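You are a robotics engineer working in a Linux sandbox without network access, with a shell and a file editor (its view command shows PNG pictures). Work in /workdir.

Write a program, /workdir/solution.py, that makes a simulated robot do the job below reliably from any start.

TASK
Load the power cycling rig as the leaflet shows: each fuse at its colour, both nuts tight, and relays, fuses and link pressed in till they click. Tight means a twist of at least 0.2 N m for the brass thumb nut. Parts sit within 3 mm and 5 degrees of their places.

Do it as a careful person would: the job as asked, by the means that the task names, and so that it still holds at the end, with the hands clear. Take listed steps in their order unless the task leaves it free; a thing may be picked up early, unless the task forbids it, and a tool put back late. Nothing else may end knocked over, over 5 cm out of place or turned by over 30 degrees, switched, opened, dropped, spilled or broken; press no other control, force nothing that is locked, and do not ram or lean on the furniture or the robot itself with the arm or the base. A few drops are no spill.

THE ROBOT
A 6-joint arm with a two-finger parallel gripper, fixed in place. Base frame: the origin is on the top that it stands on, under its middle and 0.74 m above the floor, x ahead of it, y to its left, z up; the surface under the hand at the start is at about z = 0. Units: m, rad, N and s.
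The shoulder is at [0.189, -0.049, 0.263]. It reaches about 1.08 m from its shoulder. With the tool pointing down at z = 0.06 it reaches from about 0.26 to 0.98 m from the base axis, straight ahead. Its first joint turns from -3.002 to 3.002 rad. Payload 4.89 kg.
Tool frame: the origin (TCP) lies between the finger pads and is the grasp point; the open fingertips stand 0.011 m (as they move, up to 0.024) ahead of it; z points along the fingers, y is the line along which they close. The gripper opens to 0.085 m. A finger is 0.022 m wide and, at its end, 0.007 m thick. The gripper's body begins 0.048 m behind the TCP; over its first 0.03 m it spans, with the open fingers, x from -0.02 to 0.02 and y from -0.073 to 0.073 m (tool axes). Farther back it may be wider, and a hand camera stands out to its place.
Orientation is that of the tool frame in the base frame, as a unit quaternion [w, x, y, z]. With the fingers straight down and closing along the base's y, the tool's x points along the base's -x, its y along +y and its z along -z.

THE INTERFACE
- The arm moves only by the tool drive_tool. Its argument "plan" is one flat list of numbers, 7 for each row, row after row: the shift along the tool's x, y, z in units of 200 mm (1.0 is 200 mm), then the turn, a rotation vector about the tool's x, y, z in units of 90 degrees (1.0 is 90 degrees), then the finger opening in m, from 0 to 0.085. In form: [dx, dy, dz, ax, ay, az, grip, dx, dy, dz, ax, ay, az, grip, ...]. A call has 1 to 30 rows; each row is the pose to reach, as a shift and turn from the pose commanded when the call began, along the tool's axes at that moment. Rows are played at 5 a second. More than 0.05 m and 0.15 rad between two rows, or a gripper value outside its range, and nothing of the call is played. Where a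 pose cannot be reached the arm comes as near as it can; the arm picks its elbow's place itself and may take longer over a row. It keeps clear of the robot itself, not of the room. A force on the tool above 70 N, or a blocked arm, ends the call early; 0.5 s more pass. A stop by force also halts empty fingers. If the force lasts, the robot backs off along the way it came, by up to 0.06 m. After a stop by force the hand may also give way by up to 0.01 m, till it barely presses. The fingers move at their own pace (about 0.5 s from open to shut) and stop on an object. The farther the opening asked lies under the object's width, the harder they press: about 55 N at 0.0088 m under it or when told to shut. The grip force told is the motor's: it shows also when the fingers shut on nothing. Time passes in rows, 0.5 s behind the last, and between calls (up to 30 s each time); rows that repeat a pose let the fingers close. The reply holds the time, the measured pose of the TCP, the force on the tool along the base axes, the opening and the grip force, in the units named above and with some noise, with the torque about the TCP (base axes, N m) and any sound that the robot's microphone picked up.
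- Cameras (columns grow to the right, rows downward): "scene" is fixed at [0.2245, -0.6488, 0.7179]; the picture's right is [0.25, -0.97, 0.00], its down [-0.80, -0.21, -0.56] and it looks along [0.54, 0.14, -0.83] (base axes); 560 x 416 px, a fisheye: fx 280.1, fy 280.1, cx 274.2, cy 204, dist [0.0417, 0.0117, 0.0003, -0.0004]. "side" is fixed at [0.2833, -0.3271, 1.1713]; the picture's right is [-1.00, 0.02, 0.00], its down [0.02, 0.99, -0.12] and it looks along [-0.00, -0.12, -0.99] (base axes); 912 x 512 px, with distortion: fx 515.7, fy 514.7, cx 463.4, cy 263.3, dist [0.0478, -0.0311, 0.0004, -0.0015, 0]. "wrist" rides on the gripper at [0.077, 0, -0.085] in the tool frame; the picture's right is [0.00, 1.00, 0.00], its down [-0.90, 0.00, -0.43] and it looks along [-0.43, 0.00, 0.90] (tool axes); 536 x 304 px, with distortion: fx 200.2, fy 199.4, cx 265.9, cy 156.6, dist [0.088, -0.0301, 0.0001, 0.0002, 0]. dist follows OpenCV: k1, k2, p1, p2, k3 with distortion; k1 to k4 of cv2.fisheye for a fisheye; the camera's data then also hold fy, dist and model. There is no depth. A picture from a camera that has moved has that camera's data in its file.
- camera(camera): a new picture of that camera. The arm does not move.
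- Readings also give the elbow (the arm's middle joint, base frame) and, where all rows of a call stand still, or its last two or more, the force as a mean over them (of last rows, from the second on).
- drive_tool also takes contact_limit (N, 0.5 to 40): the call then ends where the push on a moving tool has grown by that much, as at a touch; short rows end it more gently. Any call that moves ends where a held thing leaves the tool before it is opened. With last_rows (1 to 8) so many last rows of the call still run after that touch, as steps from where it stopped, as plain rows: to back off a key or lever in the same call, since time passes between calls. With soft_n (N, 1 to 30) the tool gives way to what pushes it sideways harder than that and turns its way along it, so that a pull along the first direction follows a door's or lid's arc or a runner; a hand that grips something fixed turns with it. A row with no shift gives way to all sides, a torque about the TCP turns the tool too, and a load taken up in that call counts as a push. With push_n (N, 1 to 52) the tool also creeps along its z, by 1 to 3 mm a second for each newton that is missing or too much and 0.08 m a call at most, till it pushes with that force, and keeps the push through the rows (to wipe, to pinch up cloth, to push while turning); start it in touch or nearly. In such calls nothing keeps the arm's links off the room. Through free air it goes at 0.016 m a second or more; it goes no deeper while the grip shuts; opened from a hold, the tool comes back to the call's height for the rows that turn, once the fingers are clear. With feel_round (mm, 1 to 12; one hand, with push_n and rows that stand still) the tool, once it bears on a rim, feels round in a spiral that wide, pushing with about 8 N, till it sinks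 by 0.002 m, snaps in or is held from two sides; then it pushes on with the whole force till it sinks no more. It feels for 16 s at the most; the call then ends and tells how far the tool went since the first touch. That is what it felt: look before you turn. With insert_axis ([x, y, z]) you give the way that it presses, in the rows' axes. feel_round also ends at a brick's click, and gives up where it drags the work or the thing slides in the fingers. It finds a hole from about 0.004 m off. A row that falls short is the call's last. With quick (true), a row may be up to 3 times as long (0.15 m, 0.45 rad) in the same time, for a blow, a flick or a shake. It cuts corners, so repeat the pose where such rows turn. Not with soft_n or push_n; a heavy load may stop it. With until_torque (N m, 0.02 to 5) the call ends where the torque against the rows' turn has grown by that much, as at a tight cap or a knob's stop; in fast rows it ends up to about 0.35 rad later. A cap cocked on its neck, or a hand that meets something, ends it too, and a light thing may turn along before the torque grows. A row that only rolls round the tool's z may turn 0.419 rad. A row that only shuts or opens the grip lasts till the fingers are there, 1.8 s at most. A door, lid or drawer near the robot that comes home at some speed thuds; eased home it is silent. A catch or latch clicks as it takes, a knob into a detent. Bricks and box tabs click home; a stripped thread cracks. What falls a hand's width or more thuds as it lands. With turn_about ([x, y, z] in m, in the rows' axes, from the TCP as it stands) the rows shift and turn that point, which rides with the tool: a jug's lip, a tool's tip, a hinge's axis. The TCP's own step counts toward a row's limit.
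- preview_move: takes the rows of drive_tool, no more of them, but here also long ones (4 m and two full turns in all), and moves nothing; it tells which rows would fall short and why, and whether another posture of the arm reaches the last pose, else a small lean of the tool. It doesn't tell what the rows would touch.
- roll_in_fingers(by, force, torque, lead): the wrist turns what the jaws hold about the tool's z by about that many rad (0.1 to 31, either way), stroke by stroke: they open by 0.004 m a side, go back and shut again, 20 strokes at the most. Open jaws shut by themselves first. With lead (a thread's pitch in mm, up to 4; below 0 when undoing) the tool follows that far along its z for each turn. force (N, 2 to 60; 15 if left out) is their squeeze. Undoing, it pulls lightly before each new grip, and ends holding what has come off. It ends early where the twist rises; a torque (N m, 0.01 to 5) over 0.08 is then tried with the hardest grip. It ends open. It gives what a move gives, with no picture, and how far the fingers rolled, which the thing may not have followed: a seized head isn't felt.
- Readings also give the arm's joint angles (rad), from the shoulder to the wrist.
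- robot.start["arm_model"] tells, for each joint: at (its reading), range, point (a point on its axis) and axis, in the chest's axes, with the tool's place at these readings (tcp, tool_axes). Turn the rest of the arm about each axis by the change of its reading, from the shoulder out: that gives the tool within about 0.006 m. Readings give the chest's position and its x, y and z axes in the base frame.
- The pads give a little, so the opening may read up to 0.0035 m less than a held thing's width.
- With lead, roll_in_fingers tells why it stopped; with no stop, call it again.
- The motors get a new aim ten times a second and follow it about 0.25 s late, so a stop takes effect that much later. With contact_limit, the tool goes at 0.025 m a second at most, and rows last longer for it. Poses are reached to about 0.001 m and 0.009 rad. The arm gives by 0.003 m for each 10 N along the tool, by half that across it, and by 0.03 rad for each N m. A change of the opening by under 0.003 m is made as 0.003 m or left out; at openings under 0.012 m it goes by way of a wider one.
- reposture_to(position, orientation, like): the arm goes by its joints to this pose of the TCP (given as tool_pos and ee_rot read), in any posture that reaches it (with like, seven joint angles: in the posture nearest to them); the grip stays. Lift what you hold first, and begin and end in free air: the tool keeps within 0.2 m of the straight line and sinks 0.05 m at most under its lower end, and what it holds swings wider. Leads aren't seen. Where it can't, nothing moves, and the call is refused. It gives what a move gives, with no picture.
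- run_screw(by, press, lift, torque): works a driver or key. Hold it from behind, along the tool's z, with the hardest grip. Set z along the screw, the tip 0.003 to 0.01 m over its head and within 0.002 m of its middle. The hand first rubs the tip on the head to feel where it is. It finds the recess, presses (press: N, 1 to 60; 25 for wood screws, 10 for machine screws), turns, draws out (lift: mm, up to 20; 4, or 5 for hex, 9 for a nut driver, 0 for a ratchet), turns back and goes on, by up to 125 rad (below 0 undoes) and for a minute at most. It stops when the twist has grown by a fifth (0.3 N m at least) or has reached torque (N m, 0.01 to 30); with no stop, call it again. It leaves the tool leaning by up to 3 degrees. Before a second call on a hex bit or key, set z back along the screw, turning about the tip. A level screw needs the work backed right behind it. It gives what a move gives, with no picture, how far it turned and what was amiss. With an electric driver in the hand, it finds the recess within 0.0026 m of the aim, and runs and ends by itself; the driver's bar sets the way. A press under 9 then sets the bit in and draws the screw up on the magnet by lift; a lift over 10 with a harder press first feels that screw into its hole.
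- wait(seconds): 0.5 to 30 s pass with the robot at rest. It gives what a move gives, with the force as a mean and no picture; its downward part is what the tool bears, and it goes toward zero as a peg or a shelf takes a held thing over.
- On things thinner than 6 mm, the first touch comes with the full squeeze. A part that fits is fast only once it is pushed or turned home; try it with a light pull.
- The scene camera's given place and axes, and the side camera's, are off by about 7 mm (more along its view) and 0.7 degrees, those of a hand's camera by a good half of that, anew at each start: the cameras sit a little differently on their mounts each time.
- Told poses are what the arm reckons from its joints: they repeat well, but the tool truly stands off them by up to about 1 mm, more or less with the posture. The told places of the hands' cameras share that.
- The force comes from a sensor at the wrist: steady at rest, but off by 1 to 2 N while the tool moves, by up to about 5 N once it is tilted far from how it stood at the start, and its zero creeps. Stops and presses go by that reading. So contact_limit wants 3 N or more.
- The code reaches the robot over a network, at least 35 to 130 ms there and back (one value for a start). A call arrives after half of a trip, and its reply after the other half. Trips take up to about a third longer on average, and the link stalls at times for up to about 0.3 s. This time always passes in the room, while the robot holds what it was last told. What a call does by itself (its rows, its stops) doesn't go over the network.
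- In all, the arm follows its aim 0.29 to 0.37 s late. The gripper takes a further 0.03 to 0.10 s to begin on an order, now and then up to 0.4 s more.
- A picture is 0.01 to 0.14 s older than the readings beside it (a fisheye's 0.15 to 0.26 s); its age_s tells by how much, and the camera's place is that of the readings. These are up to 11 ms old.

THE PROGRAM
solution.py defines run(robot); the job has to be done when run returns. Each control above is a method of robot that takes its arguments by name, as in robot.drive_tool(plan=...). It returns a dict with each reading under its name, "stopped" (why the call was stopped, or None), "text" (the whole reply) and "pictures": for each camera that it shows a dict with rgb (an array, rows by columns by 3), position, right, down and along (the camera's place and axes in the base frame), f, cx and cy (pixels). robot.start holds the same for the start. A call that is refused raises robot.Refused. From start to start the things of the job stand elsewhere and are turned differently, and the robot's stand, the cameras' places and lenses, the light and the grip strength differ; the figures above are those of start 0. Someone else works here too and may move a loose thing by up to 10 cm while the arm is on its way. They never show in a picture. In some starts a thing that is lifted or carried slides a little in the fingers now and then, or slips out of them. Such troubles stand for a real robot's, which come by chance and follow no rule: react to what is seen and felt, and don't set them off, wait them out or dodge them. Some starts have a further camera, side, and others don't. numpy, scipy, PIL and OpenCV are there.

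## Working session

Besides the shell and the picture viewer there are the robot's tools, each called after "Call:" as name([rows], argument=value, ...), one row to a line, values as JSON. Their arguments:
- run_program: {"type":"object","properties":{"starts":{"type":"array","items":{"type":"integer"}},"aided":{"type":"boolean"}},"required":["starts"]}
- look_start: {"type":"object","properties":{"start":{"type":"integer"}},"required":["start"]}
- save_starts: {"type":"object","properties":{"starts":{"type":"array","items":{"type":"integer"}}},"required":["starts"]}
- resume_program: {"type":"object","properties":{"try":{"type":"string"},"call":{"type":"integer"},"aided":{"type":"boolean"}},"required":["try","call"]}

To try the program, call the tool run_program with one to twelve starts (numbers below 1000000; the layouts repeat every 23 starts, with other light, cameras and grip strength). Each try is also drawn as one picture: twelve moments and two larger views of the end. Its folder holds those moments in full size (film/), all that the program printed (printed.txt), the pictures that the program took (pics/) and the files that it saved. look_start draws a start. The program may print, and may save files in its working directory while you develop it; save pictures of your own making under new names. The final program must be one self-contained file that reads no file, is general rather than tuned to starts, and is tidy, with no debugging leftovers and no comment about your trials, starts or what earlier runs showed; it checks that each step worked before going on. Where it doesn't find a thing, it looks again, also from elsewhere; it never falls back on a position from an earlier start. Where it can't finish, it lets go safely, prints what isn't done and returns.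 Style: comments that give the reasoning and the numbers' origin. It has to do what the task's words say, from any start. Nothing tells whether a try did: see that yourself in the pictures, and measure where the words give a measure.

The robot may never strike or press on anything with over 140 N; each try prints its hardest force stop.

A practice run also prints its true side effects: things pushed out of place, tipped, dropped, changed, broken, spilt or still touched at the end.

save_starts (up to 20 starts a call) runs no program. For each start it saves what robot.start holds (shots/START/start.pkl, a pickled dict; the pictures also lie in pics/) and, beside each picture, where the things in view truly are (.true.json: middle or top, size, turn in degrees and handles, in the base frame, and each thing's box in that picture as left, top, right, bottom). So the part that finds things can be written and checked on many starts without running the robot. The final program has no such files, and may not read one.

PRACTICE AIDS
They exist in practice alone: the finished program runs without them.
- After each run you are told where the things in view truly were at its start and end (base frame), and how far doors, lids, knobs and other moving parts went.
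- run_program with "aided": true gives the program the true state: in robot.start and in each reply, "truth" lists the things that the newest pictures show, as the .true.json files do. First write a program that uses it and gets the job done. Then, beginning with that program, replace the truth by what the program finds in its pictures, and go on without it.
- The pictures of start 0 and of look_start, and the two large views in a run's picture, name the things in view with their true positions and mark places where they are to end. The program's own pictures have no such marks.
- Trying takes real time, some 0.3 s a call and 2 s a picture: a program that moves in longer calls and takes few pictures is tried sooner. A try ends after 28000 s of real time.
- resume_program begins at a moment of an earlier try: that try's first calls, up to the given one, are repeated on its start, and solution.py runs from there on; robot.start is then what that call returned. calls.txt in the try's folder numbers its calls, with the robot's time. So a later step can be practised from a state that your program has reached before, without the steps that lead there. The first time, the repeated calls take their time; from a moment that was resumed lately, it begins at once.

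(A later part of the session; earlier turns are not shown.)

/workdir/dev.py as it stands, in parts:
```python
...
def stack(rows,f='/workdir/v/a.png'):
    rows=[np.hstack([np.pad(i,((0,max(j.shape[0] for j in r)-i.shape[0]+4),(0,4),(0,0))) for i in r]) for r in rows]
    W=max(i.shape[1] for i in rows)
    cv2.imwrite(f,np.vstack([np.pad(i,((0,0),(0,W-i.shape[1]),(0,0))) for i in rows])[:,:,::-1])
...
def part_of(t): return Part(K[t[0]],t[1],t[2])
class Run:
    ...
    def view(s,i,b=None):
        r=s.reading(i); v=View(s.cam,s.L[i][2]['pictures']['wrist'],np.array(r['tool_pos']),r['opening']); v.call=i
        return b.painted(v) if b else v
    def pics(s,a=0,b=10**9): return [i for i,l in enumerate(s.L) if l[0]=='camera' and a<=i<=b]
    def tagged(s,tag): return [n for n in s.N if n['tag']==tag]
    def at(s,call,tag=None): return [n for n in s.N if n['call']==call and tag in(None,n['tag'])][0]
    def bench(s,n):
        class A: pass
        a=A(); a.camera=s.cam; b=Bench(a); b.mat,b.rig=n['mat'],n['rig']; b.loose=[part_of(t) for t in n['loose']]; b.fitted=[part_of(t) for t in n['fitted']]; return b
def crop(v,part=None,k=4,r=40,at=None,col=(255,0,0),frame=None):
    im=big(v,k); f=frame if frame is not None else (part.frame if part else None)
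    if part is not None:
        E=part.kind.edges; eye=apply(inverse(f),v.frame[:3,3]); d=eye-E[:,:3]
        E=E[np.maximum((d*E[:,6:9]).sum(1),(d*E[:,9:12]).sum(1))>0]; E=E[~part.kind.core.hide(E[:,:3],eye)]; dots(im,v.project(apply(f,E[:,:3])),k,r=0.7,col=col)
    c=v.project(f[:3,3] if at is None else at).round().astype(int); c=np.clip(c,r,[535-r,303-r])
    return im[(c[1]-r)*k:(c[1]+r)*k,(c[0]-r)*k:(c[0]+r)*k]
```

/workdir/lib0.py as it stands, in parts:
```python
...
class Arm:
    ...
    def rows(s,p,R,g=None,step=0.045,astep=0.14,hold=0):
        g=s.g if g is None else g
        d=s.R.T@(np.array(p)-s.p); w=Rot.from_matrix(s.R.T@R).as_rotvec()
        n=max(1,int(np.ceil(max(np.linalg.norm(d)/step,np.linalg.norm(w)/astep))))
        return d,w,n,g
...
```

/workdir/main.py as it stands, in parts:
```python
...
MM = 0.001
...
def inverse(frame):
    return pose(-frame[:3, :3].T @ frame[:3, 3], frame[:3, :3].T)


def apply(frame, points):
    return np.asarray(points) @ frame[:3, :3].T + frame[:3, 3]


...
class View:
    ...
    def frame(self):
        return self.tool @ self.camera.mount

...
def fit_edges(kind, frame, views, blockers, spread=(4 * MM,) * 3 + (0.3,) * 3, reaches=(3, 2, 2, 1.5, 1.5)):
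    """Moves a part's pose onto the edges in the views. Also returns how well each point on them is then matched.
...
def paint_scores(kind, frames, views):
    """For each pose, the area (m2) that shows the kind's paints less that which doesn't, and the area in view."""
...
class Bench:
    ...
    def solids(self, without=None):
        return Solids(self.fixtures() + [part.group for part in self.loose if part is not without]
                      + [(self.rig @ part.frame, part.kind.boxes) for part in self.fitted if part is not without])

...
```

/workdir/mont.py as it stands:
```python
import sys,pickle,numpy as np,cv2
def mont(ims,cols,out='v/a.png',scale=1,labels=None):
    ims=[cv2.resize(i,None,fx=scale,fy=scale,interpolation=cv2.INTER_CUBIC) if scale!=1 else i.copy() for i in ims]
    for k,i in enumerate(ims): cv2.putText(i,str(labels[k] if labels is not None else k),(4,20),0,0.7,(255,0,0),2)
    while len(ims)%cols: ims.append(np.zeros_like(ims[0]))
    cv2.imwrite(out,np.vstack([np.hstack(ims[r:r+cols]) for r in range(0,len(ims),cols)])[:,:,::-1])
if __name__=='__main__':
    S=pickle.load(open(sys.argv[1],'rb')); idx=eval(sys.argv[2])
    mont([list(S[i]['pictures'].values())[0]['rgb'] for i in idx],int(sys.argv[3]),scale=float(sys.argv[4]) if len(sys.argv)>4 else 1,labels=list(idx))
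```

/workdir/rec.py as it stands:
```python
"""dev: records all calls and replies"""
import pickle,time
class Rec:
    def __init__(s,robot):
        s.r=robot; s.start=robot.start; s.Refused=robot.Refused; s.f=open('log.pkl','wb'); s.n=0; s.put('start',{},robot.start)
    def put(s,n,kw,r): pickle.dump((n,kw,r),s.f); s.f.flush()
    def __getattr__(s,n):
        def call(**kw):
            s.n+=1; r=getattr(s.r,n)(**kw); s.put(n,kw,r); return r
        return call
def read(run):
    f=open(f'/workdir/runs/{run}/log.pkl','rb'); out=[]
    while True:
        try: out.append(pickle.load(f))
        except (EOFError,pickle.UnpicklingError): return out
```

```bash
cd /workdir; cat src/60_arm.py src/20_kin.py; cat dev.py devrun.py show.sh
```

```text
# ---------------------------------------------------------------- moving

class Trouble(Exception):
    """A step didn't go as planned; the caller looks again and tries anew."""


def back_clearance(tools, solids, cap):
    """Least gap between the solids and the back of the hand or the wrist's housings."""
    return np.minimum(solids.clearance(tools, BACK_OF_HAND, cap), solids.distance(joints(tools)[1]).min(-1) - 0.075)


def hand_clearance(tools, opening, solids, cap, held=()):
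    """Least gap between the solids and the hand, the wrist and the boxes it holds ((frame, boxes) in the tool).

    Fingers that move on the way are given by both their openings."""
    fingers = np.concatenate([hand_boxes(width) for width in np.unique(opening)])
    gaps = np.minimum(solids.clearance(tools, fingers, cap), back_clearance(tools, solids, cap))
    return np.minimum(gaps, solids.clearance(tools @ held[0], held[1], cap)) if held else gaps


def raised(tool, rise):
    """A pose higher up. A nearly stretched arm can rise only by coming nearer."""
    stretched = joints(tool)[0][2] < 0.45
    return shifted(tool, rise * (UP - 0.5 * stretched * unit(tool[:3, 3] * [1, 1, 0])))


def routes(start, goal, opening, solids, held=()):
    """Lists of corner poses, lowest first, that lead clear of the solids and within the joints' ranges."""
    covered = Solids(solids.groups + [(pose(), BLANKET)])

    def sound(a, b, arc, things, margin):
        rows = rows_between(a, b, 0.02, 0.1, arc)
        turns = np.abs(np.diff(joints(np.concatenate([[a], rows]))[0], axis=0))
        return (joint_room(rows).min() > min(0, joint_room(a)) and turns.max() < 0.5
                and hand_clearance(rows, opening, things, 0.02, held).min() >= margin)

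    def ways_up(tool):
        """The pose and those above it that it can reach, with a finger's breadth of room all round."""
        room = hand_clearance(tool[None], opening, solids, 0.02, held)[0]
        for rise in (0, 0.015, 0.035, 0.06, 0.10, 0.15, 0.22):
            top = raised(tool, rise)
            if rise and not sound(tool, top, False, solids, min(room - 1 * MM, 1 * MM)):
                return
            if hand_clearance(top[None], opening, covered, 0.02, held)[0] >= 0.012:
                yield rise, top

    pairs = sorted(itertools.product(list(ways_up(start)), list(ways_up(goal))), key=lambda p: p[0][0] + p[1][0])
    for arc in (False, True):
        for (_, first), (_, second) in pairs:
            if sound(first, second, arc, covered, 0.012):
                yield [(first, False), (second, arc), (goal, False)]


class Arm:
    """Drives the robot by poses in the base frame and keeps its latest readings."""

    def __init__(self, robot):
        self.robot, self.grip, self.heard = robot, FULL_OPENING, ""
        self.read(robot.start)
        self.camera = Camera(robot.start["pictures"]["wrist"], self.tool)

    def read(self, reply):
        w, x, y, z = reply["ee_rot"]
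        self.tool = self.aim = pose(reply["tool_pos"], Rotation.from_quat([x, y, z, w]).as_matrix())
        self.opening, self.stopped = reply["opening"], reply.get("stopped") or ""
        self.force = np.array(reply.get("mean force", reply["ft_force"]))
        self.reply = reply
        self.heard += str(reply.get("heard", ""))

    def plan(self, rows, start):
        plan, last = [], np.zeros(3)
        for step in inverse(start) @ np.array(rows):
            # Past half a turn the rotation vector has to grow on, not jump to the other way round.
            rotvec = rotvec_of(step[:3, :3])
            last = min(rotvec, rotvec - 2 * np.pi * unit(rotvec), key=lambda way: np.linalg.norm(way - last))
            plan += [*step[:3, 3] / 0.2, *last / (90 * DEG), self.grip]
        return [float(value) for value in plan]

    def play(self, rows, **how):
        """Drives through the rows. The robot counts them from its commanded pose, of which `aim` is the estimate."""
        start, rows = self.aim, list(rows)
        while rows:
            # A call holds 30 rows, and its rotation vectors must stay under half a turn.
            count = next((k for k, row in enumerate(rows[:30])
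                          if np.linalg.norm(rotvec_of(start[:3, :3].T @ row[:3, :3])) > 2.9), 30)
            self.read(self.robot.drive_tool(plan=self.plan(rows[:count], start), **how))
            if self.empty:
                raise Trouble("there is no part in the fingers")
            if "out of reach" in self.reply["text"]:
                raise Trouble("a pose was out of reach")
            if "passed its limit" in self.stopped or "blocked" in self.stopped:
                raise Trouble("the hand met something")
            if self.stopped:
                return
            start, rows = rows[:count][-1], rows[count:]
        # The arm stops up to half a millimetre beside its command, to either side. A larger miss is the estimate's.
        miss = inverse(self.tool) @ start
        if np.linalg.norm(miss[:3, 3]) < 1.5 * MM:
            self.aim = nudged(self.tool, np.r_[miss[:3, 3], rotvec_of(miss[:3, :3])] / 2)

    @property
    def empty(self):
        """Whether the fingers, told to shut, have nothing between them; the thinnest part is 9 mm."""
        return self.grip == 0 and (self.opening < 0.004 or "left the tool" in self.stopped)

    def reaches(self, rows):
        """Whether the robot's own preview passes the rows; it knows where the arm would meet itself."""
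        picked = [rows[k] for k in np.unique(np.linspace(0, len(rows) - 1, 30).round().astype(int))]
        try:
            return "every row is in reach" in self.robot.preview_move(plan=self.plan(picked, self.tool))["text"]
        except self.robot.Refused:
            return False

    def way(self, start, goal, opening, solids, held=(), then=()):
        """Quick rows through free air to a pose; `then` are poses that must be in reach after it. None if there's no way."""
        step, turn_step = (0.05, 0.25) if held else (0.10, 0.33)
        for corners in itertools.islice(routes(start, goal, opening, solids, held), 0, 12, 4):
            rows = [start]
            for corner, arc in corners:
                # Quick rows cut corners, so each corner is given twice.
                if not np.allclose(corner, rows[-1]):
                    rows += [*rows_between(rows[-1], corner, step, turn_step, arc), corner]
            if self.reaches(rows[1:] + [goal, *then]):
                return rows[1:] + [goal]
        return None

    def travel(self, goal, solids, held=(), then=()):
        """Goes to a pose through free air. False if there's no way."""
        rows = self.way(self.tool, goal, (self.opening, self.opening if held else self.grip), solids, held, then)
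        if rows:
            self.play(rows, quick=True)
        return bool(rows)

    def slide(self, goal, step=0.02, **how):
        """A short straight move."""
        self.play([*rows_between(self.aim, goal, step)] + [goal] * (0 if how else 1), **how)

    def bear_down(self, lowest, most):
        """From rest in free air, lowers the hand towards a pose and presses, up to `most` N or a click.

        The arm gives under load, and not straight along it; the side force of that would wedge the part. So the push
        grows in stages, and the give is learnt and commanded against. Returns the height reached, and ends unloaded."""
        rest, self.heard = self.force, ""
        self.slide(lowest, contact_limit=5)
        give = np.eye(6, 3) * 0.3 * MM  # shift and turn for each newton, to begin with as told
        command, spot, force, borne = self.aim, lowest[:3, 3], np.zeros(3), 0
        for _ in range(20):
            if self.clicked or borne == 2 or self.tool[2, 3] < lowest[2, 3] + MM:
                break
            step = give[:, 2] * np.clip(force[2] + 8, 8, most)  # past its detent a socket pulls
            self.aim, command = command, pose(np.r_[spot[:2], self.tool[2, 3]] - step[:3], turn(-step[3:]) @ lowest[:3, :3])
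            self.play([command] * 3)
            force = self.force - rest
            given = np.r_[(self.tool - command)[:3, 3], rotvec_of(self.tool[:3, :3] @ command[:3, :3].T)]
            # Under some 5 N the readings tell little, and there is no lead-in for the hand to follow.
            trust = force / (force @ force + 5 ** 2)
            give += np.outer(given - give @ force, trust)
            give[2, 2] = np.clip(give[2, 2], 0.12 * MM, 0.45 * MM)
            spot = spot + (self.tool[:3, 3] - spot) * (force @ trust)
            borne = (borne + 1) * (force[2] > most - 3)
            note("stage", (self.tool - lowest)[:3, 3] / MM - [0, 0, 8], force, self.heard, give[:, 2] / MM * 10)
        height, self.aim = self.tool[2, 3], command
        self.play([self.tool] * 2)
        return height

    @property
    def clicked(self):
        return "snap" in self.heard

    def roll(self, angle):
        """Turns a nut in the fingers, following its thread. Returns how far, and whether it ended tight."""
        self.read(self.robot.roll_in_fingers(by=max(angle, 0.5), force=15, torque=NUT_TWIST, lead=NUT_PITCH / MM))
        self.grip = self.opening
        return self.reply["fingers rolled"], "rose to the torque" in self.stopped

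        self.grip = opening
        self.play([self.aim] * 2)

    def look(self):
        picture = self.robot.camera(camera="wrist")["pictures"]["wrist"]
        return View(self.camera, picture, self.tool[:3, 3], self.opening)
# ---------------------------------------------------------------- the arm's reach

# Read off robot.start["arm_model"]: a UR5e, elbow up, as it stands at the start.
SHOULDER = np.array([0.06, 0.0, 0.263])
UPPER_ARM, FOREARM, WRIST_SIDE, WRIST_LINK, WRIST_TO_TCP = 0.425, 0.392, 0.134, 0.100, 0.2421
# The model's ranges. The elbow and the second wrist joint also stay off their singular postures,
# and the elbow off 2.77, from where preview_move has the arm meet itself.
JOINT_LOW = np.array([-2.96, -1.65, 0.20, -1.15, 0.25, -3.05])
JOINT_HIGH = np.array([2.96, 1.95, 2.76, 4.76, 2.89, 3.05])


def joints(tools):
    """Joint angles for tool poses (..., 4, 4), and the wrist's three joint centres."""
    x, y, z, tcp = (tools[..., :3, k] for k in range(4))
    wrist = tcp - WRIST_TO_TCP * z
    w = wrist - SHOULDER
    radius = np.maximum(np.hypot(w[..., 0], w[..., 1]), WRIST_SIDE)
    pan = np.arctan2(w[..., 1], w[..., 0]) - np.arcsin(WRIST_SIDE / radius)
    out = np.stack([np.cos(pan), np.sin(pan), 0 * pan], -1)
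    side = np.cross(UP, out)
    link = unit(np.cross(z, side))
    reach, height = np.sum((w - WRIST_LINK * link) * out, -1), (w - WRIST_LINK * link)[..., 2]
    elbow = np.arccos(np.clip((reach ** 2 + height ** 2 - UPPER_ARM ** 2 - FOREARM ** 2)
                              / (2 * UPPER_ARM * FOREARM), -1, 1))
    lift = np.arctan2(reach, height) - np.arctan2(FOREARM * np.sin(elbow), UPPER_ARM + FOREARM * np.cos(elbow))
    bend = lift + elbow + np.arctan2(link[..., 2], np.sum(link * out, -1))
    roll = np.arctan2(np.sum(y * link, -1), -np.sum(x * link, -1))
    angles = np.stack([pan, lift, elbow, bend, angle_between(z, side), roll], -1)
    return angles, np.stack([wrist, wrist - WRIST_LINK * link, wrist - WRIST_LINK * link - WRIST_SIDE * side], -2)


def joint_room(tools):
    """How far (rad) the nearest joint is from its end; below 0 the pose is out of reach."""
    angles = joints(tools)[0]
    return np.minimum(angles - JOINT_LOW, JOINT_HIGH - angles).min(-1)


def about_base(angle):
    """A turn about the first joint's axis."""
    return pose(SHOULDER, yawed(angle)) @ pose(-SHOULDER)


def rows_between(start, goal, step=0.045, turn_step=0.14, arc=False):
    """Poses after `start` up to `goal`, on a straight line or an arc about the base.

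    The hand rolls the way round that the last joint allows."""
    first, last = (joints(tool)[0][0] * arc for tool in (start, goal))
    start, goal = about_base(-first) @ start, about_base(-last) @ goal
    tilt = swing(start[:3, 2], goal[:3, 2])
    shortest = rotvec_of((turn(tilt) @ start[:3, :3]).T @ goal[:3, :3])[2]
    shift = goal[:3, 3] - start[:3, 3]
    length = np.linalg.norm(shift) + abs(last - first) * max(np.hypot(*start[:2, 3]), np.hypot(*goal[:2, 3]))
    for roll in (shortest, shortest - np.copysign(2 * np.pi, shortest)):
        angle = np.hypot(np.linalg.norm(tilt), roll) + abs(last - first)
        count = int(np.ceil(max(length / step, angle / turn_step, 1)))
        rows = np.array([about_base(first + (last - first) * s)
                         @ pose(start[:3, 3] + shift * s, turn(tilt * s) @ start[:3, :3] @ yawed(roll * s))
                         for s in np.arange(count + 1) / count])
        if np.abs(np.diff(joints(rows)[0][:, 5])).max() < np.pi:
            break
    return rows[1:]
import sys,pickle,time
sys.path.insert(0,'/workdir')
from main import *
from rect import truth
np.set_printoptions(precision=4,suppress=True,linewidth=200)
def layout_of(robot):
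    return int(np.argmin([np.linalg.norm(np.array(pickle.load(open(f'/workdir/shots/{s}/start.pkl','rb'))['tool_pos'])-robot.start['tool_pos']) for s in range(23)]))
def rig_of(s):
    b=[t for t in truth(s) if t['name']=='clamp bar'][0]['centre']; return pose([b[0]-0.12,b[1],0])
def tool_of(r):
    w,x,y,z=r['ee_rot']; return pose(r['tool_pos'],Rotation.from_quat([x,y,z,w]).as_matrix())
class Dev:
    def __init__(s,robot): s.r=robot; s.last=robot.start; s.g=0.085; s.shots=[]
    @property
    def T(s): return tool_of(s.last)
    def play(s,rows,g=None,**kw):
        s.g=s.g if g is None else g
        for k in range(0,len(rows),30):
            base=s.T if k==0 else rows[k-1]; plan=[]
            for T in rows[k:k+30]:
                D=inverse(base)@T; plan+=[*(D[:3,3]/0.2),*(rotvec_of(D[:3,:3])/(np.pi/2)),s.g]
            s.last=s.r.drive_tool(plan=[float(x) for x in plan],**kw)
            if s.last['stopped'] or 'out of reach' in s.last['text']:
                print('STOP',s.last['stopped'],[l for l in s.last['text'].split('\n') if 'reach' in l]); break
        return s.last
    def go(s,T,g=None,hold=0,step=0.045,tstep=0.14,**kw):
        rows=list(straight_rows(s.T,T,step,tstep))
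        if len(rows)>21: 
            s.play(rows[:20],g,**kw); rows=list(straight_rows(s.T,T,step,tstep))
        return s.play(rows+[T]*hold,g,**kw)
    def shot(s,tag=None,cam='wrist'):
        r=s.r.camera(camera=cam); r['read']={k:v for k,v in s.last.items() if k!='pictures'}; r['tag']=tag; s.shots.append(r); return r
    def save(s): pickle.dump(s.shots,open('shots.pkl','wb'))
    def say(s,t=''):
        r=s.last; print(t,r['time'],r['tool_pos'],'F',r['ft_force'],'M',r['wrist_torque'],'w',r['opening'],r['grip_force'],r['stopped'],{k:v for k,v in r.items() if k not in ('stopped','text','time','tool_pos','ee_rot','ft_force','mean force','wrist_torque','opening','grip_force','joint angles','elbow',"joints allow a turn about the tool's z of",'chest position','chest axes','pictures','truth')})
straight_rows=rows_between
CAM=pose([0.077,0,-0.0841],turn([0,-25.463*DEG,0])@yawed(90*DEG))
def within_reach(T):
    for k in range(60):
        if joint_room(T)>0.08: return T
        d=unit(T[:3,3]*[1,1,0]); T=shifted(T,d*0.01*(1 if np.hypot(*T[:2,3])<0.5 else -1))
    print('unreachable'); return T
from mont import mont
def load(path,cam=None):
    S=pickle.load(open(f'/workdir/runs/{path}/shots.pkl','rb')); cam=cam or Camera(); V=[]
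    for s in S:
        if 'wrist' not in s['pictures'] or 'read' not in s: continue
        r=s['read']; v=View(cam,s['pictures']['wrist'],np.array(r['tool_pos']),r['opening']); v.tag=s.get('tag'); V.append(v)
    return cam,V
def dots(im,uv,k=1,col=(255,0,0),r=1):
    for u in np.reshape(uv,(-1,2)):
        if abs(u).max()<3000: cv2.circle(im,tuple(np.round(((u+0.5)*k-0.5)*16).astype(int).tolist()),int(r*16),col,-1 if r<2 else 1,cv2.LINE_AA,4)
def big(v,k): return cv2.resize(v.rgb.astype(np.uint8),None,fx=k,fy=k,interpolation=cv2.INTER_CUBIC)
def loadcal(path,L):
    cam,V=load(path); cam.mount_error,rig=pickle.load(open(f'/workdir/cal{L}.pkl','rb')); return cam,V,rig
def ortho(v,F,z,x0,x1,y0,y1,res=0.2,step=10,gamma=0.7):
    uv=v.project(plane_grid(F,np.arange(x0,x1,res)*MM,np.arange(y0,y1,res)*MM,z*MM)).astype(np.float32)
    im=np.clip(cv2.remap(v.rgb,uv,None,cv2.INTER_CUBIC),0,255); im=(255*(im/255.)**gamma).astype(np.uint8)
    for x in np.arange(np.ceil(x0/step)*step,x1,step):
        r=int(round((x-x0)/res)); im[r,::5]=(255,0,0); cv2.putText(im,'%d'%x,(0,r-2),0,0.4,(255,0,255),1)
    for y in np.arange(np.ceil(y0/step)*step,y1,step):
        r=int(round((y-y0)/res)); im[::5,r]=(255,0,0); cv2.putText(im,'%d'%y,(r+1,10),0,0.4,(255,0,255),1)
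    return im
def stack(rows,f='/workdir/v/a.png'):
    rows=[np.hstack([np.pad(i,((0,max(j.shape[0] for j in r)-i.shape[0]+4),(0,4),(0,0))) for i in r]) for r in rows]
    W=max(i.shape[1] for i in rows)
    cv2.imwrite(f,np.vstack([np.pad(i,((0,0),(0,W-i.shape[1]),(0,0))) for i in rows])[:,:,::-1])
import rec
def views_of(run,cam=None):
    """all wrist views of a logged run, with the index of the call"""
    L=rec.read(run); last=L[0][2]; cam=cam or Camera(last['pictures']['wrist'],tool_of(last)); V=[]
    for i,(n,kw,r) in enumerate(L):
        if n in('drive_tool','wait','roll_in_fingers','reposture_to'): last=r
        if n=='camera' and 'wrist' in r['pictures']:
            v=View(cam,r['pictures']['wrist'],np.array(last['tool_pos']),last['opening']); v.call=i; V.append(v)
    return cam,V
def load(path,cam=None):
    S=pickle.load(open(f'/workdir/runs/{path}/shots.pkl','rb')); V=[]
    for s in S:
        if 'wrist' not in s['pictures'] or 'read' not in s: continue
        r=s['read']
        if cam is None: cam=Camera(s['pictures']['wrist'],tool_of(r)); cam.told=pose([0.077,0,-0.0841],turn([0,-25.463*DEG,0])@yawed(90*DEG))
        v=View(cam,s['pictures']['wrist'],np.array(r['tool_pos']),r['opening']); v.tag=s.get('tag'); V.append(v)
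    return cam,V
import os,glob
SETS={s:f'015_start{s}' for s in (23,24,26,27,28,29,30,31,32,34,35,37)}; SETS.update({25:'014_start25',33:'014_start33'})
def dataset(s):
    """camera, [overview, 4 cal, 11 survey], rig"""
    cam,V=load(f'008_start{s}') if s<23 else views_of(SETS[s]); f=f'/workdir/cal{s}.pkl'
    if not os.path.exists(f):
        rig=calibrate(cam,V[1:5],find_board(V[0])); rig=refine_mount(cam,V[1:],rig); pickle.dump((cam.mount_error,rig),open(f,'wb'))
    cam.mount_error,rig=pickle.load(open(f,'rb')); return cam,V,rig
ALL=[0,5,13,15]+sorted(SETS)

def white(v,rig):
    P=plane_grid(rig,np.arange(-110,190,6)*MM,np.arange(-370,370,6)*MM,MAT_TOP).reshape(-1,3)
    uv=v.project(P); c=sample(v.rgb,uv)[sample(v.free,uv)>0]; l=c.sum(1)
    c=c[(l>np.percentile(l,50))&(l<np.percentile(l,85))]
    return np.median(c,0)

K={k.name:k for k in KIT}
def notes(run):
    f=open(f'/workdir/runs/{run}/notes.pkl','rb'); out=[]
    while True:
        try: out.append(pickle.load(f))
        except (EOFError,pickle.UnpicklingError): return out
def part_of(t): return Part(K[t[0]],t[1],t[2])
class Run:
    def __init__(s,run):
        s.name=run=os.path.basename(glob.glob(f'/workdir/runs/{run}')[0]); s.L=rec.read(run); s.N=notes(run); st=s.L[0][2]; s.cam=Camera(st['pictures']['wrist'],tool_of(st))
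        if s.N: s.cam.mount_error=s.N[-1]['mount']; s.cam.white=s.N[-1]['white']
    def reading(s,i):
        while s.L[i][0] in('camera','preview_move'): i-=1
        return s.L[i][2]
    def view(s,i,b=None):
        r=s.reading(i); v=View(s.cam,s.L[i][2]['pictures']['wrist'],np.array(r['tool_pos']),r['opening']); v.call=i
        return b.painted(v) if b else v
    def pics(s,a=0,b=10**9): return [i for i,l in enumerate(s.L) if l[0]=='camera' and a<=i<=b]
    def tagged(s,tag): return [n for n in s.N if n['tag']==tag]
    def at(s,call,tag=None): return [n for n in s.N if n['call']==call and tag in(None,n['tag'])][0]
    def bench(s,n):
        class A: pass
        a=A(); a.camera=s.cam; b=Bench(a); b.mat,b.rig=n['mat'],n['rig']; b.loose=[part_of(t) for t in n['loose']]; b.fitted=[part_of(t) for t in n['fitted']]; return b
def crop(v,part=None,k=4,r=40,at=None,col=(255,0,0),frame=None):
    im=big(v,k); f=frame if frame is not None else (part.frame if part else None)
    if part is not None:
        E=part.kind.edges; eye=apply(inverse(f),v.frame[:3,3]); d=eye-E[:,:3]
        E=E[np.maximum((d*E[:,6:9]).sum(1),(d*E[:,9:12]).sum(1))>0]; E=E[~part.kind.core.hide(E[:,:3],eye)]; dots(im,v.project(apply(f,E[:,:3])),k,r=0.7,col=col)
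    c=v.project(f[:3,3] if at is None else at).round().astype(int); c=np.clip(c,r,[535-r,303-r])
    return im[(c[1]-r)*k:(c[1]+r)*k,(c[0]-r)*k:(c[0]+r)*k]
"""dev: runs main with logging: notes.txt, notes.pkl, log.pkl"""
import sys,pickle,time,traceback,os
os.environ['OMP_NUM_THREADS']=os.environ['OPENBLAS_NUM_THREADS']='1'
sys.path.insert(0,'/workdir')
import numpy as np, main, cv2
from rec import Rec
cv2.setNumThreads(1)
def fmt(a):
    if isinstance(a,np.ndarray): return '['+' '.join('%.1f'%x for x in a.ravel())+']'
    if isinstance(a,(float,np.floating)): return '%.3g'%a if abs(a)<100 else '%.1f'%a
    return str(a)
def plain(x):
    if isinstance(x,main.Part): return (x.kind.name,x.frame.copy(),x.merit)
    if isinstance(x,main.View): return ('view',x.call)
    if isinstance(x,(list,tuple)): return [plain(y) for y in x]
    return x
def start(robot):
    r=Rec(robot); job=[]; f=open('notes.txt','w'); g=open('notes.pkl','wb'); t0=time.time()
    J=main.Job.__init__
    def init(s,robot): J(s,robot); job.append(s)
    main.Job.__init__=init
    L=main.Arm.look
    def look(s): v=L(s); v.call=r.n; return v
    main.Arm.look=look
    def note(tag,*a,keep=None):
        j=job[-1]; b=j.bench
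        f.write('%d t%.0f r%.0f %s %s\n'%(r.n,j.arm.reply['time'],time.time()-t0,tag,' '.join(map(fmt,a)))); f.flush()
        pickle.dump(dict(call=r.n,tag=tag,args=a,keep=plain(keep),rig=b.rig,mat=b.mat,loose=plain(b.loose),fitted=plain(b.fitted),filled=list(j.filled),held=plain(j.held),mount=j.arm.camera.mount_error,white=j.arm.camera.white,told=j.arm.camera.told,grip=j.arm.grip),g); g.flush()
    main.note=note
    return r
def run(robot):
    import json
    cfg=json.load(open('/workdir/only.json')); only=cfg.get(os.getcwd().split('start')[-1]); S=main.leaflet_steps
    main.MOST_SETBACKS=cfg.get('setbacks',main.MOST_SETBACKS); t0=time.time(); G=main.Job.go_on
    main.Job.go_on=lambda s: G(s) if time.time()-t0<cfg.get('limit',1e9) else print('TIME LIMIT')
    if only: main.leaflet_steps=lambda c:[S(c)[k] for k in only]
    r=start(robot); p=cfg.get('drops',{}).get(os.getcwd().split('start')[-1],0); rng=np.random.default_rng(int(os.getcwd().split('start')[-1])); P=main.Arm.play; PL=main.Arm.plan; drop=[]
    def play(s,rows,**how):
        if how.get('quick') and s.grip==0 and len(rows)<24 and rng.random()<p:
            k=int(len(rows)*rng.random()**0.6); main.note('DROP',k,len(rows),rows[k][:3,3]*1000); drop[:]=[k,s.opening+0.008]; rows=list(rows)+[rows[-1]]*6
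        try: P(s,rows,**how)
        finally: drop.clear()
    def plan(s,rows,st):
        out=PL(s,rows,st)
        for j in range(drop[0],min(drop[0]+3,len(rows))) if drop else (): out[7*j+6]=drop[1]
        return out
    main.Arm.play,main.Arm.plan=play,plan
    try: main.run(r)
    except Exception: print(traceback.format_exc()[-1500:])
def resumed(robot,run,call):
    """a Job in the state of the last note at or before the call"""
    import dev
    N=[n for n in dev.notes(run) if n['call']<=call]; n=N[-1]; st=dev.rec.read(run)[0][2]
    r=start(robot); now=r.start; r.start=st; job=main.Job(r); r.start=now; arm,b=job.arm,job.bench
    L=dev.rec.read(run); i=call
    while L[i][0] in('camera','preview_move'): i-=1
    arm.read(L[i][2]); arm.grip=next(l[1]['plan'][6] for l in L[i::-1] if l[0]=='drive_tool')
    arm.camera.mount_error,arm.camera.white=n['mount'],n['white']; b.rig,b.mat=n['rig'],n['mat']
    b.loose=[dev.part_of(t) for t in n['loose']]; b.fitted=[dev.part_of(t) for t in n['fitted']]; job.filled=dict(zip(n['filled'],b.fitted))
    job.held=dev.part_of(n['held']) if n['held'] else None
    return job,n
grep -v -e pregrasp -e ' grip ' -e ' follow ' -e ' stage ' runs/$1/notes.txt | cut -d' ' -f1,4- | sed 's/stopped in row//; s/: the force on the tool.*//; s/channel //; s/the twist at the wrist rose.*//' | cut -c1-110 | awk -v a=${2:-0} -v b=${3:-99999} '$1>=a && $1<=b' | awk '{if($2=="close"||$2=="TROUBLE"||$2=="survey"||$2=="inspect")printf "\n"; else printf " | "; printf "%s",$0} END{print ""}'
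```

```bash
cd /workdir; bash show.sh 022_start55 | cut -c1-330 | head -70
```

```text
50 survey 20 0
60 close module 1.1 [88.9 -219.8 14.9] 1.78 | 68 move 1's module 22.1 3.53 5 | 71 hover 0.715 [-0.3 0.1 -0.2] [0.0 2.0 0.0] | 77 pressed 0.36 
88 close module 1.14 [179.8 -260.0 15.3] 1 | 97 move 2's module 22.1 5 5 | 100 hover 0.69 [0.0 0.1 0.0] [-0.1 -0.6 0.1] | 106 pressed 0.449 
117 close module 1.15 [22.1 -228.9 15.1] 0.385 | 125 move 3's module 22.1 5.01 5 | 128 hover 0.624 [-0.4 0.0 -0.3] [-0.0 1.8 0.0] | 134 pressed 0.584 
146 close module 1.16 [124.8 -290.9 14.8] 0.615 | 154 move 4's module 21.7 5.01 5 | 157 hover 0.718 [-0.2 0.2 -0.1] [-0.1 1.3 0.1] | 163 pressed -0.434 
175 inspect 1's module 1.06 [-0.0 0.1 -0.2] 1.65
175 inspect 2's module 1.06 [-0.2 -0.7 0.0] 2.77
175 inspect 3's module 0.851 [-0.4 -0.1 -0.0] 2.66
175 inspect 4's module 0.88 [-0.3 0.4 -0.0] 0.925
184 close heat sink 1.13 [66.2 -320.8 19.0] 0.121 | 193 move 1's heat sink 25.4 0.121 0 | 196 hover 0.767 [-0.1 0.2 -0.1] [0.2 -0.4 -0.1] | 202 pressed -0.149 
213 close heat sink 1.08 [-10.3 -306.9 19.4] 0.542 | 221 move 2's heat sink 25.6 4.52 5 | 224 hover 0.782 [-0.1 0.2 -0.1] [0.1 0.6 -0.0] | 230 pressed -0.128 
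241 close heat sink 1.12 [157.9 -185.1 18.9] 0.588 | 249 move 3's heat sink 25.3 4.45 5 | 252 hover 0.764 [-0.2 0.2 -0.2] [0.1 0.3 -0.0] | 258 pressed -0.0236 
270 close heat sink 1.16 [90.3 -387.8 17.2] 16.3 | 279 move 4's heat sink 25 12 15 | 282 hover 0.73 [-0.0 0.2 -0.0] [0.2 -0.1 -0.2] | 288 pressed -0.0951 
299 inspect 1's heat sink 1.16 [-0.1 -0.5 0.0] 0.957
299 inspect 2's heat sink 1.19 [-0.4 -0.1 -0.0] 0.227
299 inspect 3's heat sink 1.18 [0.2 0.2 0.0] 0.258
299 inspect 4's heat sink 1.16 [0.2 -0.1 -0.1] 0.176
308 close clamp bar 0.935 [118.5 -0.2 21.7] 1.04 | 316 move the clamp bar 16.7 10 10 | 317 DROP 3 6 [249.4 -403.3 146.0]
318 TROUBLE there is no part in the fingers 
374 survey 12 8
384 inspect 1's heat sink 0.659 [-0.7 -0.1 -0.7] 12.4
384 inspect 2's heat sink 0.675 [-0.7 2.8 -0.5] 0.17
384 inspect 3's heat sink 0.642 [-0.4 2.8 1.5] 1.11
384 inspect 4's heat sink 0.63 [-0.7 0.5 0.0] 4.31
393 inspect 1's heat sink 0.639 [-0.6 0.1 -0.9] 10.8
393 inspect 2's heat sink 0.687 [0.1 0.1 -0.8] 0.305
393 inspect 3's heat sink 0.628 [-0.5 -0.2 2.3] 6.09
393 TROUBLE 1's heat sink isn't in its place 
439 survey 11 6
448 inspect 2's heat sink 0.673 [-0.5 0.4 0.9] 0.197
448 inspect 4's heat sink 0.659 [0.1 0.4 -0.5] 0.792
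448 TROUBLE no part was found for 1's heat sink 
504 survey 12 6
514 inspect 2's heat sink 0.665 [0.2 0.1 -0.3] 0.537
514 inspect 4's heat sink 0.651 [0.1 -0.1 -0.3] 0.351
514 TROUBLE no part was found for 1's heat sink 
560 survey 11 6
571 inspect 2's heat sink 0.668 [-0.4 0.0 0.3] 11.3
571 inspect 4's heat sink 0.623 [-0.4 0.1 0.1] 4.06
580 inspect 2's heat sink 0.686 [0.2 -0.2 0.1] 0.401
580 TROUBLE no part was found for 1's heat sink 
635 survey 12 6
644 inspect 2's heat sink 0.664 [-1.3 0.3 2.1] 15.7
644 inspect 4's heat sink 0.618 [0.0 0.3 -0.4] 5.65
653 inspect 2's heat sink 0.657 [-0.5 0.1 0.4] 2.89
653 TROUBLE no part was found for 1's heat sink 
700 survey 12 6
709 inspect 2's heat sink 0.593 [-0.4 0.3 -0.5] 8.24
709 inspect 4's heat sink 0.596 [-0.6 0.2 -0.4] 10.7
718 inspect 2's heat sink 0.651 [0.0 -0.0 0.5] 3.05
718 inspect 4's heat sink 0.672 [-0.4 0.3 -0.6] 6.52
718 TROUBLE 4's heat sink isn't in its place 
773 survey 12 5
783 inspect 2's heat sink 0.65 [-0.8 -0.1 0.1] 3.46
783 TROUBLE no part was found for 1's heat sink 
830 survey 12 5
839 inspect 2's heat sink 0.668 [-1.0 -2.7 -0.7] 1.76
848 inspect 2's heat sink 0.662 [-0.3 -0.0 0.2] 3.43
848 TROUBLE no part was found for 1's heat sink 
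903 survey 11 5
912 inspect 2's heat sink 0.683 [-1.5 -0.4 -0.3] 1.73
912 TROUBLE no part was found for 1's heat sink 
959 survey 12 5
969 inspect 2's heat sink 0.673 [-1.2 -0.2 -1.1] 6.28
978 inspect 2's heat sink 0.595 [-0.5 2.6 -0.3] 0.478
978 TROUBLE 2's heat sink isn't in its place 
1033 survey 12 4
1033 TROUBLE no part was found for 1's heat sink 
1079 survey 12 4
```

```bash
cd /workdir; cat t31.py; cat t35.py; cat t29.py; cat t30.py
```

```text
# re-run the inspections on logged views
from dev import *
def go(name):
    R=Run(name); steps=leaflet_steps(['orange','yellow','red','green']); PL={p.name:p for s in steps for p in s}
    for n in R.tagged('inspect'):
        B=R.bench(n); place=PL[n['args'][0]]; V=[R.view(i,B) for i in R.pics(0,n['call'])[-3:]]
        any(B.follow(v) for v in V)
        me=min(B.fitted,key=lambda p:np.linalg.norm(p.frame[:3,3]-place.frame[:3,3])); frame=B.rig@place.frame
        guesses=[shifted(frame,UP*r*MM) for r in ((1,-1.5,-4,-6) if place.kind is NUT else (0,3,6))]
        seen=best_fit(place.kind,guesses+[frame@pose(rotation=UPSIDE_DOWN)],V,B.solids(without=me))
        e=fit_edges(place.kind,seen.frame,V,B.solids(without=me),reaches=(1.5,))[1].mean()
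        print(name[-2:],n['call'],place.name,'old %.2f new %.2f edge %.2f'%(n['args'][1],seen.merit,e),((seen.frame-frame)[:3,3]/MM).round(1),'%.1f'%(angle_between(seen.frame[:3,2],UP)/DEG),sits(inverse(B.rig)@seen.frame,place))
import main; main.note=lambda *a,**k:None
for r in sys.argv[1:]: go(r)
# close-look crops with a fresh fit: RUN:call ...
from dev import *
import main; main.note=lambda *a,**k:None
rows=[]
for a in sys.argv[1:]:
    r,c=a.split(':'); R=Run(r); n=R.at(int(c),'close'); p=part_of(n['keep'][0]); b=R.bench(n); V=[R.view(i,b) for _,i in n['keep'][1]]
    q=min([q for q in b.parts_in(V,b.ground_grid(p.frame[:3,3],0.05,0.05)) if q.kind is p.kind] or [p],key=lambda q:np.linalg.norm(q.frame[:3,3]-p.frame[:3,3]))
    print(a,'%.2f %.2f'%(p.merit,q.merit),((q.frame-p.frame)[:3,3]/MM).round(1),paint_scores(q.kind,q.frame[None],V)[:,0]*1e6)
    rows.append([crop(v,None,3,42,frame=p.frame) for v in V]+[crop(v,q,3,42) for v in V])
stack(rows)
# detection of parts lying on the rig, from logged views
from dev import *
def show(name,a,b,note_call,drop=()):
    R=Run(name); n=[n for n in R.N if n['call']<=note_call][-1]; B=R.bench(n)
    B.fitted=[p for p,nm in zip(B.fitted,n['filled']) if not any(d in nm for d in drop)]
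    V=[R.view(i,B) for i in R.pics(a,b)]; t=time.time()
    P=B.parts_in(V,B.ground_grid(B.rig[:3,3],0.11,0.17))
    print(name,len(V),'views %.0fs'%(time.time()-t),[(p.kind.name,'%.2f'%p.merit,(apply(inverse(B.rig),p.frame[:3,3])/MM).round().tolist(),round(angle_between(p.frame[:3,2],UP)/DEG)) for p in P])
    out=[]
    for v in views_of_spot(V,apply(B.rig,[0,0,.04]),2):
        im=big(v,2)
        for p in P: dots(im,v.project(apply(p.frame,p.kind.edges[:,:3])),2,r=0.6)
        c=(v.project(apply(B.rig,[0,0,.04]))*2).astype(int); c=np.clip(c,[300,170],[1072-300,608-170]); out.append(im[c[1]-170:c[1]+170,c[0]-300:c[0]+300])
    return out
if __name__=='__main__':
    stack([show('017_start43',554,564,564,("3's relay","4's relay")),show('017_start43',744,755,755,("3's relay","4's relay","red")),show('017_start41',270,310,268,("2's heat",))])
from dev import *
import main
R=Run('017_start41'); n=[n for n in R.N if n['call']<=268][-1]; B=R.bench(n)
V=[R.view(i,B) for i in R.pics(255,310)]; print([v.call for v in V],n['filled'])
g=B.ground_grid(B.rig[:3,3],0.11,0.17); S=spots_of('blue',V,g); print((apply(inverse(B.rig),S)/MM).round())
W=views_of_spot(V,apply(B.rig,[-0.046,0,0.05]),4); print([v.call for v in W])
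stack([[v.rgb.astype(np.uint8),(np.repeat(v.maps['blue'][...,None],3,2)*127+128).astype(np.uint8)] for v in W[:3]])
```

```bash
cd /workdir; export OMP_NUM_THREADS=1 OPENBLAS_NUM_THREADS=1; cat > t40.py <<'E'
from dev import *
import main; main.note=lambda *a,**k:None
R=Run('022_start55'); rows=[]
for c in (299,384):
    n=R.at(c,'inspect'); B=R.bench(n); B.arm.camera.mount_error=n['mount']; V=[R.view(i,B) for i in R.pics(0,c)[-3:]]
    print(c,(n['mount']*1000).round(2),(n['rig'][:3,3]*1000).round(2),n['white'])
    print([(p.kind.name,round(p.merit,2),(apply(inverse(B.rig),p.frame[:3,3])/MM).round().tolist()) for p in B.loose])
    p=part_of(n['keep'][0]); me=B.fitted[4]
    e=fit_edges(p.kind,B.rig@me.frame,V,B.solids(without=me),reaches=(1.5,))[1]; print(len(e),e.mean(),paint_scores(p.kind,(B.rig@me.frame)[None],V))
    rows.append([crop(v,p,3,60) for v in V])
stack(rows)
E
python3 t40.py
```

```text
299 [ 3.78  1.14 -2.6  -0.1   4.97  1.12] [ 295.24 -439.95    0.52] [237.2425 231.4069 207.4329]
[('green fuse', np.float64(1.18), [179.0, 219.0, 13.0]), ('orange fuse', np.float64(1.11), [157.0, 292.0, 26.0]), ('yellow fuse', np.float64(1.09), [166.0, 100.0, 13.0]), ('red fuse', np.float64(1.05), [157.0, 349.0, 26.0]), ('link', np.float64(1.04), [173.0, 0.0, 25.0]), ('nut', np.float64(1.03), [203.0, 40.0, 9.0]), ('nut', np.float64(0.95), [204.0, -110.0, 9.0]), ('relay', np.float64(0.91), [42.0, 360.0, 15.0]), ('relay', np.float64(0.87), [77.0, 242.0, 16.0]), ('relay', np.float64(0.84), [34.0, 196.0, 16.0]), ('relay', np.float64(0.76), [49.0, 283.0, 16.0]), ('clamp bar', np.float64(1.22), [119.0, 0.0, 20.0]), ('clamp bar', np.float64(0.64), [186.0, -243.0, 4.0]), ('clamp bar', np.float64(0.68), [108.0, 9.0, 10.0])]
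1250 0.6335854697147272 [[0.0011]
 [0.0014]]
384 [ 3.46  1.06 -2.44 -0.3   6.67  2.42] [ 307.35 -440.42    0.53] [237.2425 231.4069 207.4329]
[('link', np.float64(1.17), [160.0, 0.0, 24.0]), ('green fuse', np.float64(1.1), [167.0, 219.0, 12.0]), ('red fuse', np.float64(1.07), [144.0, 349.0, 27.0]), ('orange fuse', np.float64(1.05), [145.0, 293.0, 26.0]), ('yellow fuse', np.float64(1.02), [154.0, 100.0, 13.0]), ('nut', np.float64(0.98), [192.0, -109.0, 10.0]), ('relay', np.float64(0.98), [65.0, 242.0, 16.0]), ('clamp bar', np.float64(0.96), [174.0, 208.0, 2.0]), ('nut', np.float64(0.96), [191.0, 40.0, 10.0]), ('relay', np.float64(0.84), [22.0, 197.0, 16.0]), ('relay', np.float64(0.82), [30.0, 360.0, 16.0]), ('relay', np.float64(0.78), [37.0, 283.0, 16.0])]
1144 0.3769196115628985 [[0.0005]
 [0.0013]]
```

View /workdir/v/a.png

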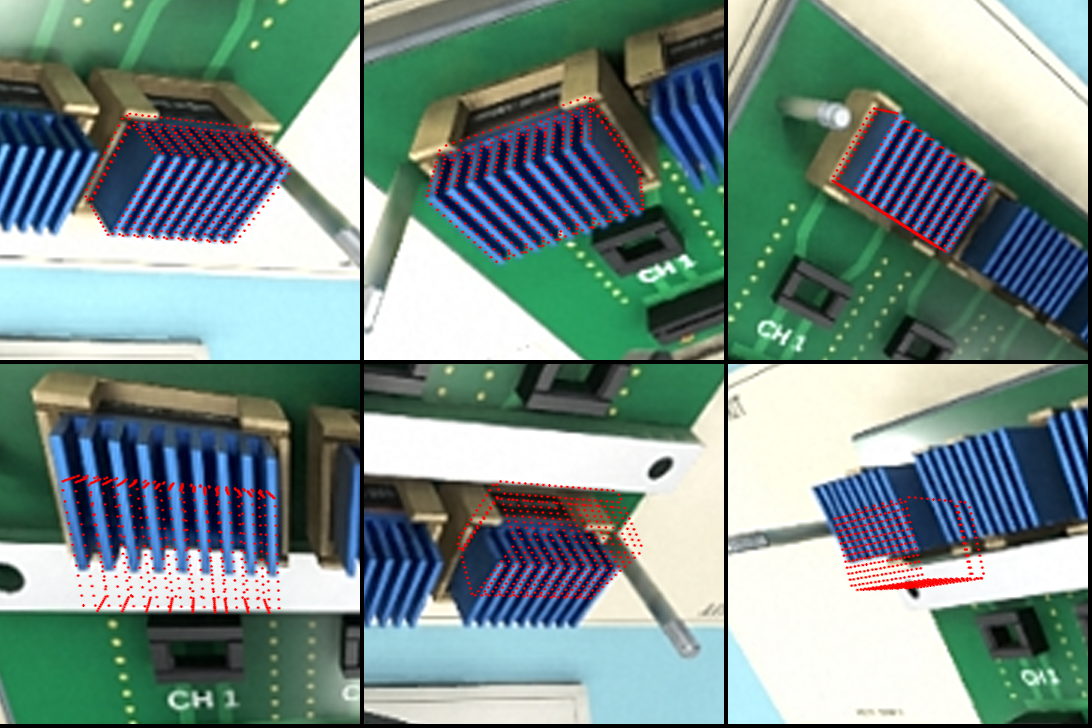

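```bash
cd /workdir; export OMP_NUM_THREADS=1 OPENBLAS_NUM_THREADS=1; cat > t41.py <<'E'
from dev import *
for r in sys.argv[1:]:
    R=Run(r); print(r,[(n['call'],(n['rig'][:3,3]*1000).round(1).tolist()[:2]) for n in R.tagged('survey')])
E
python3 t41.py 022_start5{3,4,5,6,7,8}; bash show.sh 022_start54 | cut -c1-300 | head -60
```

```text
022_start53 [(50, [244.4, -389.2]), (432, [244.5, -389.1])]
022_start54 [(50, [245.0, -439.6]), (185, [244.8, -439.5]), (259, [244.9, -439.5]), (336, [244.9, -439.5]), (419, [245.0, -439.5]), (505, [244.9, -439.4]), (551, [244.9, -439.6]), (617, [244.9, -439.4]), (674, [245.0, -439.5]), (741, [244.9, -439.6]), (787, [244.9, -439.5]), (854, [244.8, -439.5])]
022_start55 [(50, [295.2, -440.1]), (374, [307.1, -440.1]), (439, [307.1, -440.1]), (504, [307.2, -440.1]), (560, [307.1, -440.2]), (635, [307.2, -440.1]), (700, [307.2, -440.1]), (773, [307.1, -440.0]), (830, [307.1, -440.1]), (903, [307.2, -440.1]), (959, [307.2, -440.1]), (1033, [307.2, -440.0]), (1079, [307.2, -440.2])]
022_start56 [(50, [194.5, -539.5]), (156, [194.5, -539.6]), (401, [194.6, -539.7]), (506, [194.5, -539.5]), (644, [194.5, -539.5]), (1202, [194.9, -539.0]), (1428, [194.9, -533.4]), (1651, [194.8, -533.4])]
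022_start57 [(50, [244.9, -489.3]), (277, [244.9, -489.3]), (433, [244.9, -489.4]), (509, [244.9, -489.4]), (575, [244.9, -489.5]), (648, [244.8, -489.4]), (703, [245.0, -489.4]), (776, [244.9, -489.3]), (849, [244.9, -489.4]), (923, [244.9, -489.3]), (989, [245.0, -489.3]), (1064, [244.8, -489.3]), (1157, [244.9, -489.4])]
022_start58 [(50, [245.2, -489.3]), (279, [245.2, -489.4]), (347, [245.2, -489.4]), (553, [245.1, -489.0]), (750, [245.2, -488.7]), (955, [245.2, -488.6]), (1153, [245.2, -488.5]), (1359, [245.1, -488.3]), (1556, [245.1, -488.0]), (1761, [245.0, -487.6])]

50 survey 20 0
60 close module 1.1 [11.1 -251.0 14.8] 0.951 | 68 move 1's module 22.5 0.951 0 | 71 hover 0.667 [0.1 0.2 0.0] [-0.0 -0.3 0.1] | 77 pressed -0.211 
89 close module 1.02 [184.3 -379.0 14.6] 4.51 | 97 move 2's module 22.3 7.01 5 | 100 hover 0.55 [-0.1 0.2 -0.1] [-0.1 0.2 0.2] | 106 pressed 0.435 
117 close module 1.09 [207.8 -136.0 11.9] 14.3 | 126 move 3's module 22.7 19.3 5 | 127 DROP 7 11 [236.2 -433.7 104.0]
128 TROUBLE there is no part in the fingers 
185 survey 18 2
194 inspect 1's module 1.13 [-0.5 0.4 -0.2] 1.13
194 inspect 2's module 1.11 [-0.2 0.2 0.0] 0.905
204 close module 0.619 [-12.5 -5.5 40.1] 170.0
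211 TROUBLE the fingers didn't close on the module 
259 survey 17 2
269 close module 1.15 [172.8 -313.0 14.5] 0.236 | 277 move 3's module 22.1 4.9 5 | 278 DROP 8 13 [247.8 -485.9 105.2]
279 TROUBLE there is no part in the fingers 
336 survey 18 2
345 close module 1.08 [25.7 -76.6 49.6] 7.75 | 353 move 3's module 22.9 6.68 5 | 356 hover 0.712 [-0.1 -0.0 -0.1] [0.1 -0.3 -0.1] | 362 pressed 0.471 
373 TROUBLE the module isn't where it was 
419 survey 16 3
432 inspect 3's module 1.19 [0.3 -0.0 0.2] 1.59
432 TROUBLE no part was found for 4's module 
449 TROUBLE a pose was out of reach 
505 survey 16 3
505 TROUBLE no part was found for 4's module 
551 survey 17 3
561 TROUBLE the module isn't where it was 
617 survey 17 3
627 TROUBLE the module isn't where it was 
674 survey 17 3
684 TROUBLE the hand can't get a close view 
741 survey 16 3
741 TROUBLE no part was found for 4's module 
787 survey 17 3
798 TROUBLE the module isn't where it was 
854 survey 16 3
854 TROUBLE no part was found for 4's module 
```

```bash
cd /workdir; export OMP_NUM_THREADS=1 OPENBLAS_NUM_THREADS=1; cat > t42.py <<'E'
# views of a rig spot: RUN x y z call...
from dev import *
import main; main.note=lambda *a,**k:None
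R=Run(sys.argv[1]); P=np.array(list(map(float,sys.argv[2:5])))*MM; rows=[]
for c in map(int,sys.argv[5:]):
    n=[n for n in R.N if n['call']<=c][-1]; B=R.bench(n); V=[R.view(i,B) for i in R.pics(0,c)[-3:]]
    rows.append([crop(v,None,3,55,at=apply(B.rig,P)) for v in V])
stack(rows)
E
python3 t42.py 022_start54 -11 -8 43 204 373 561
```

```text
(no output)
```

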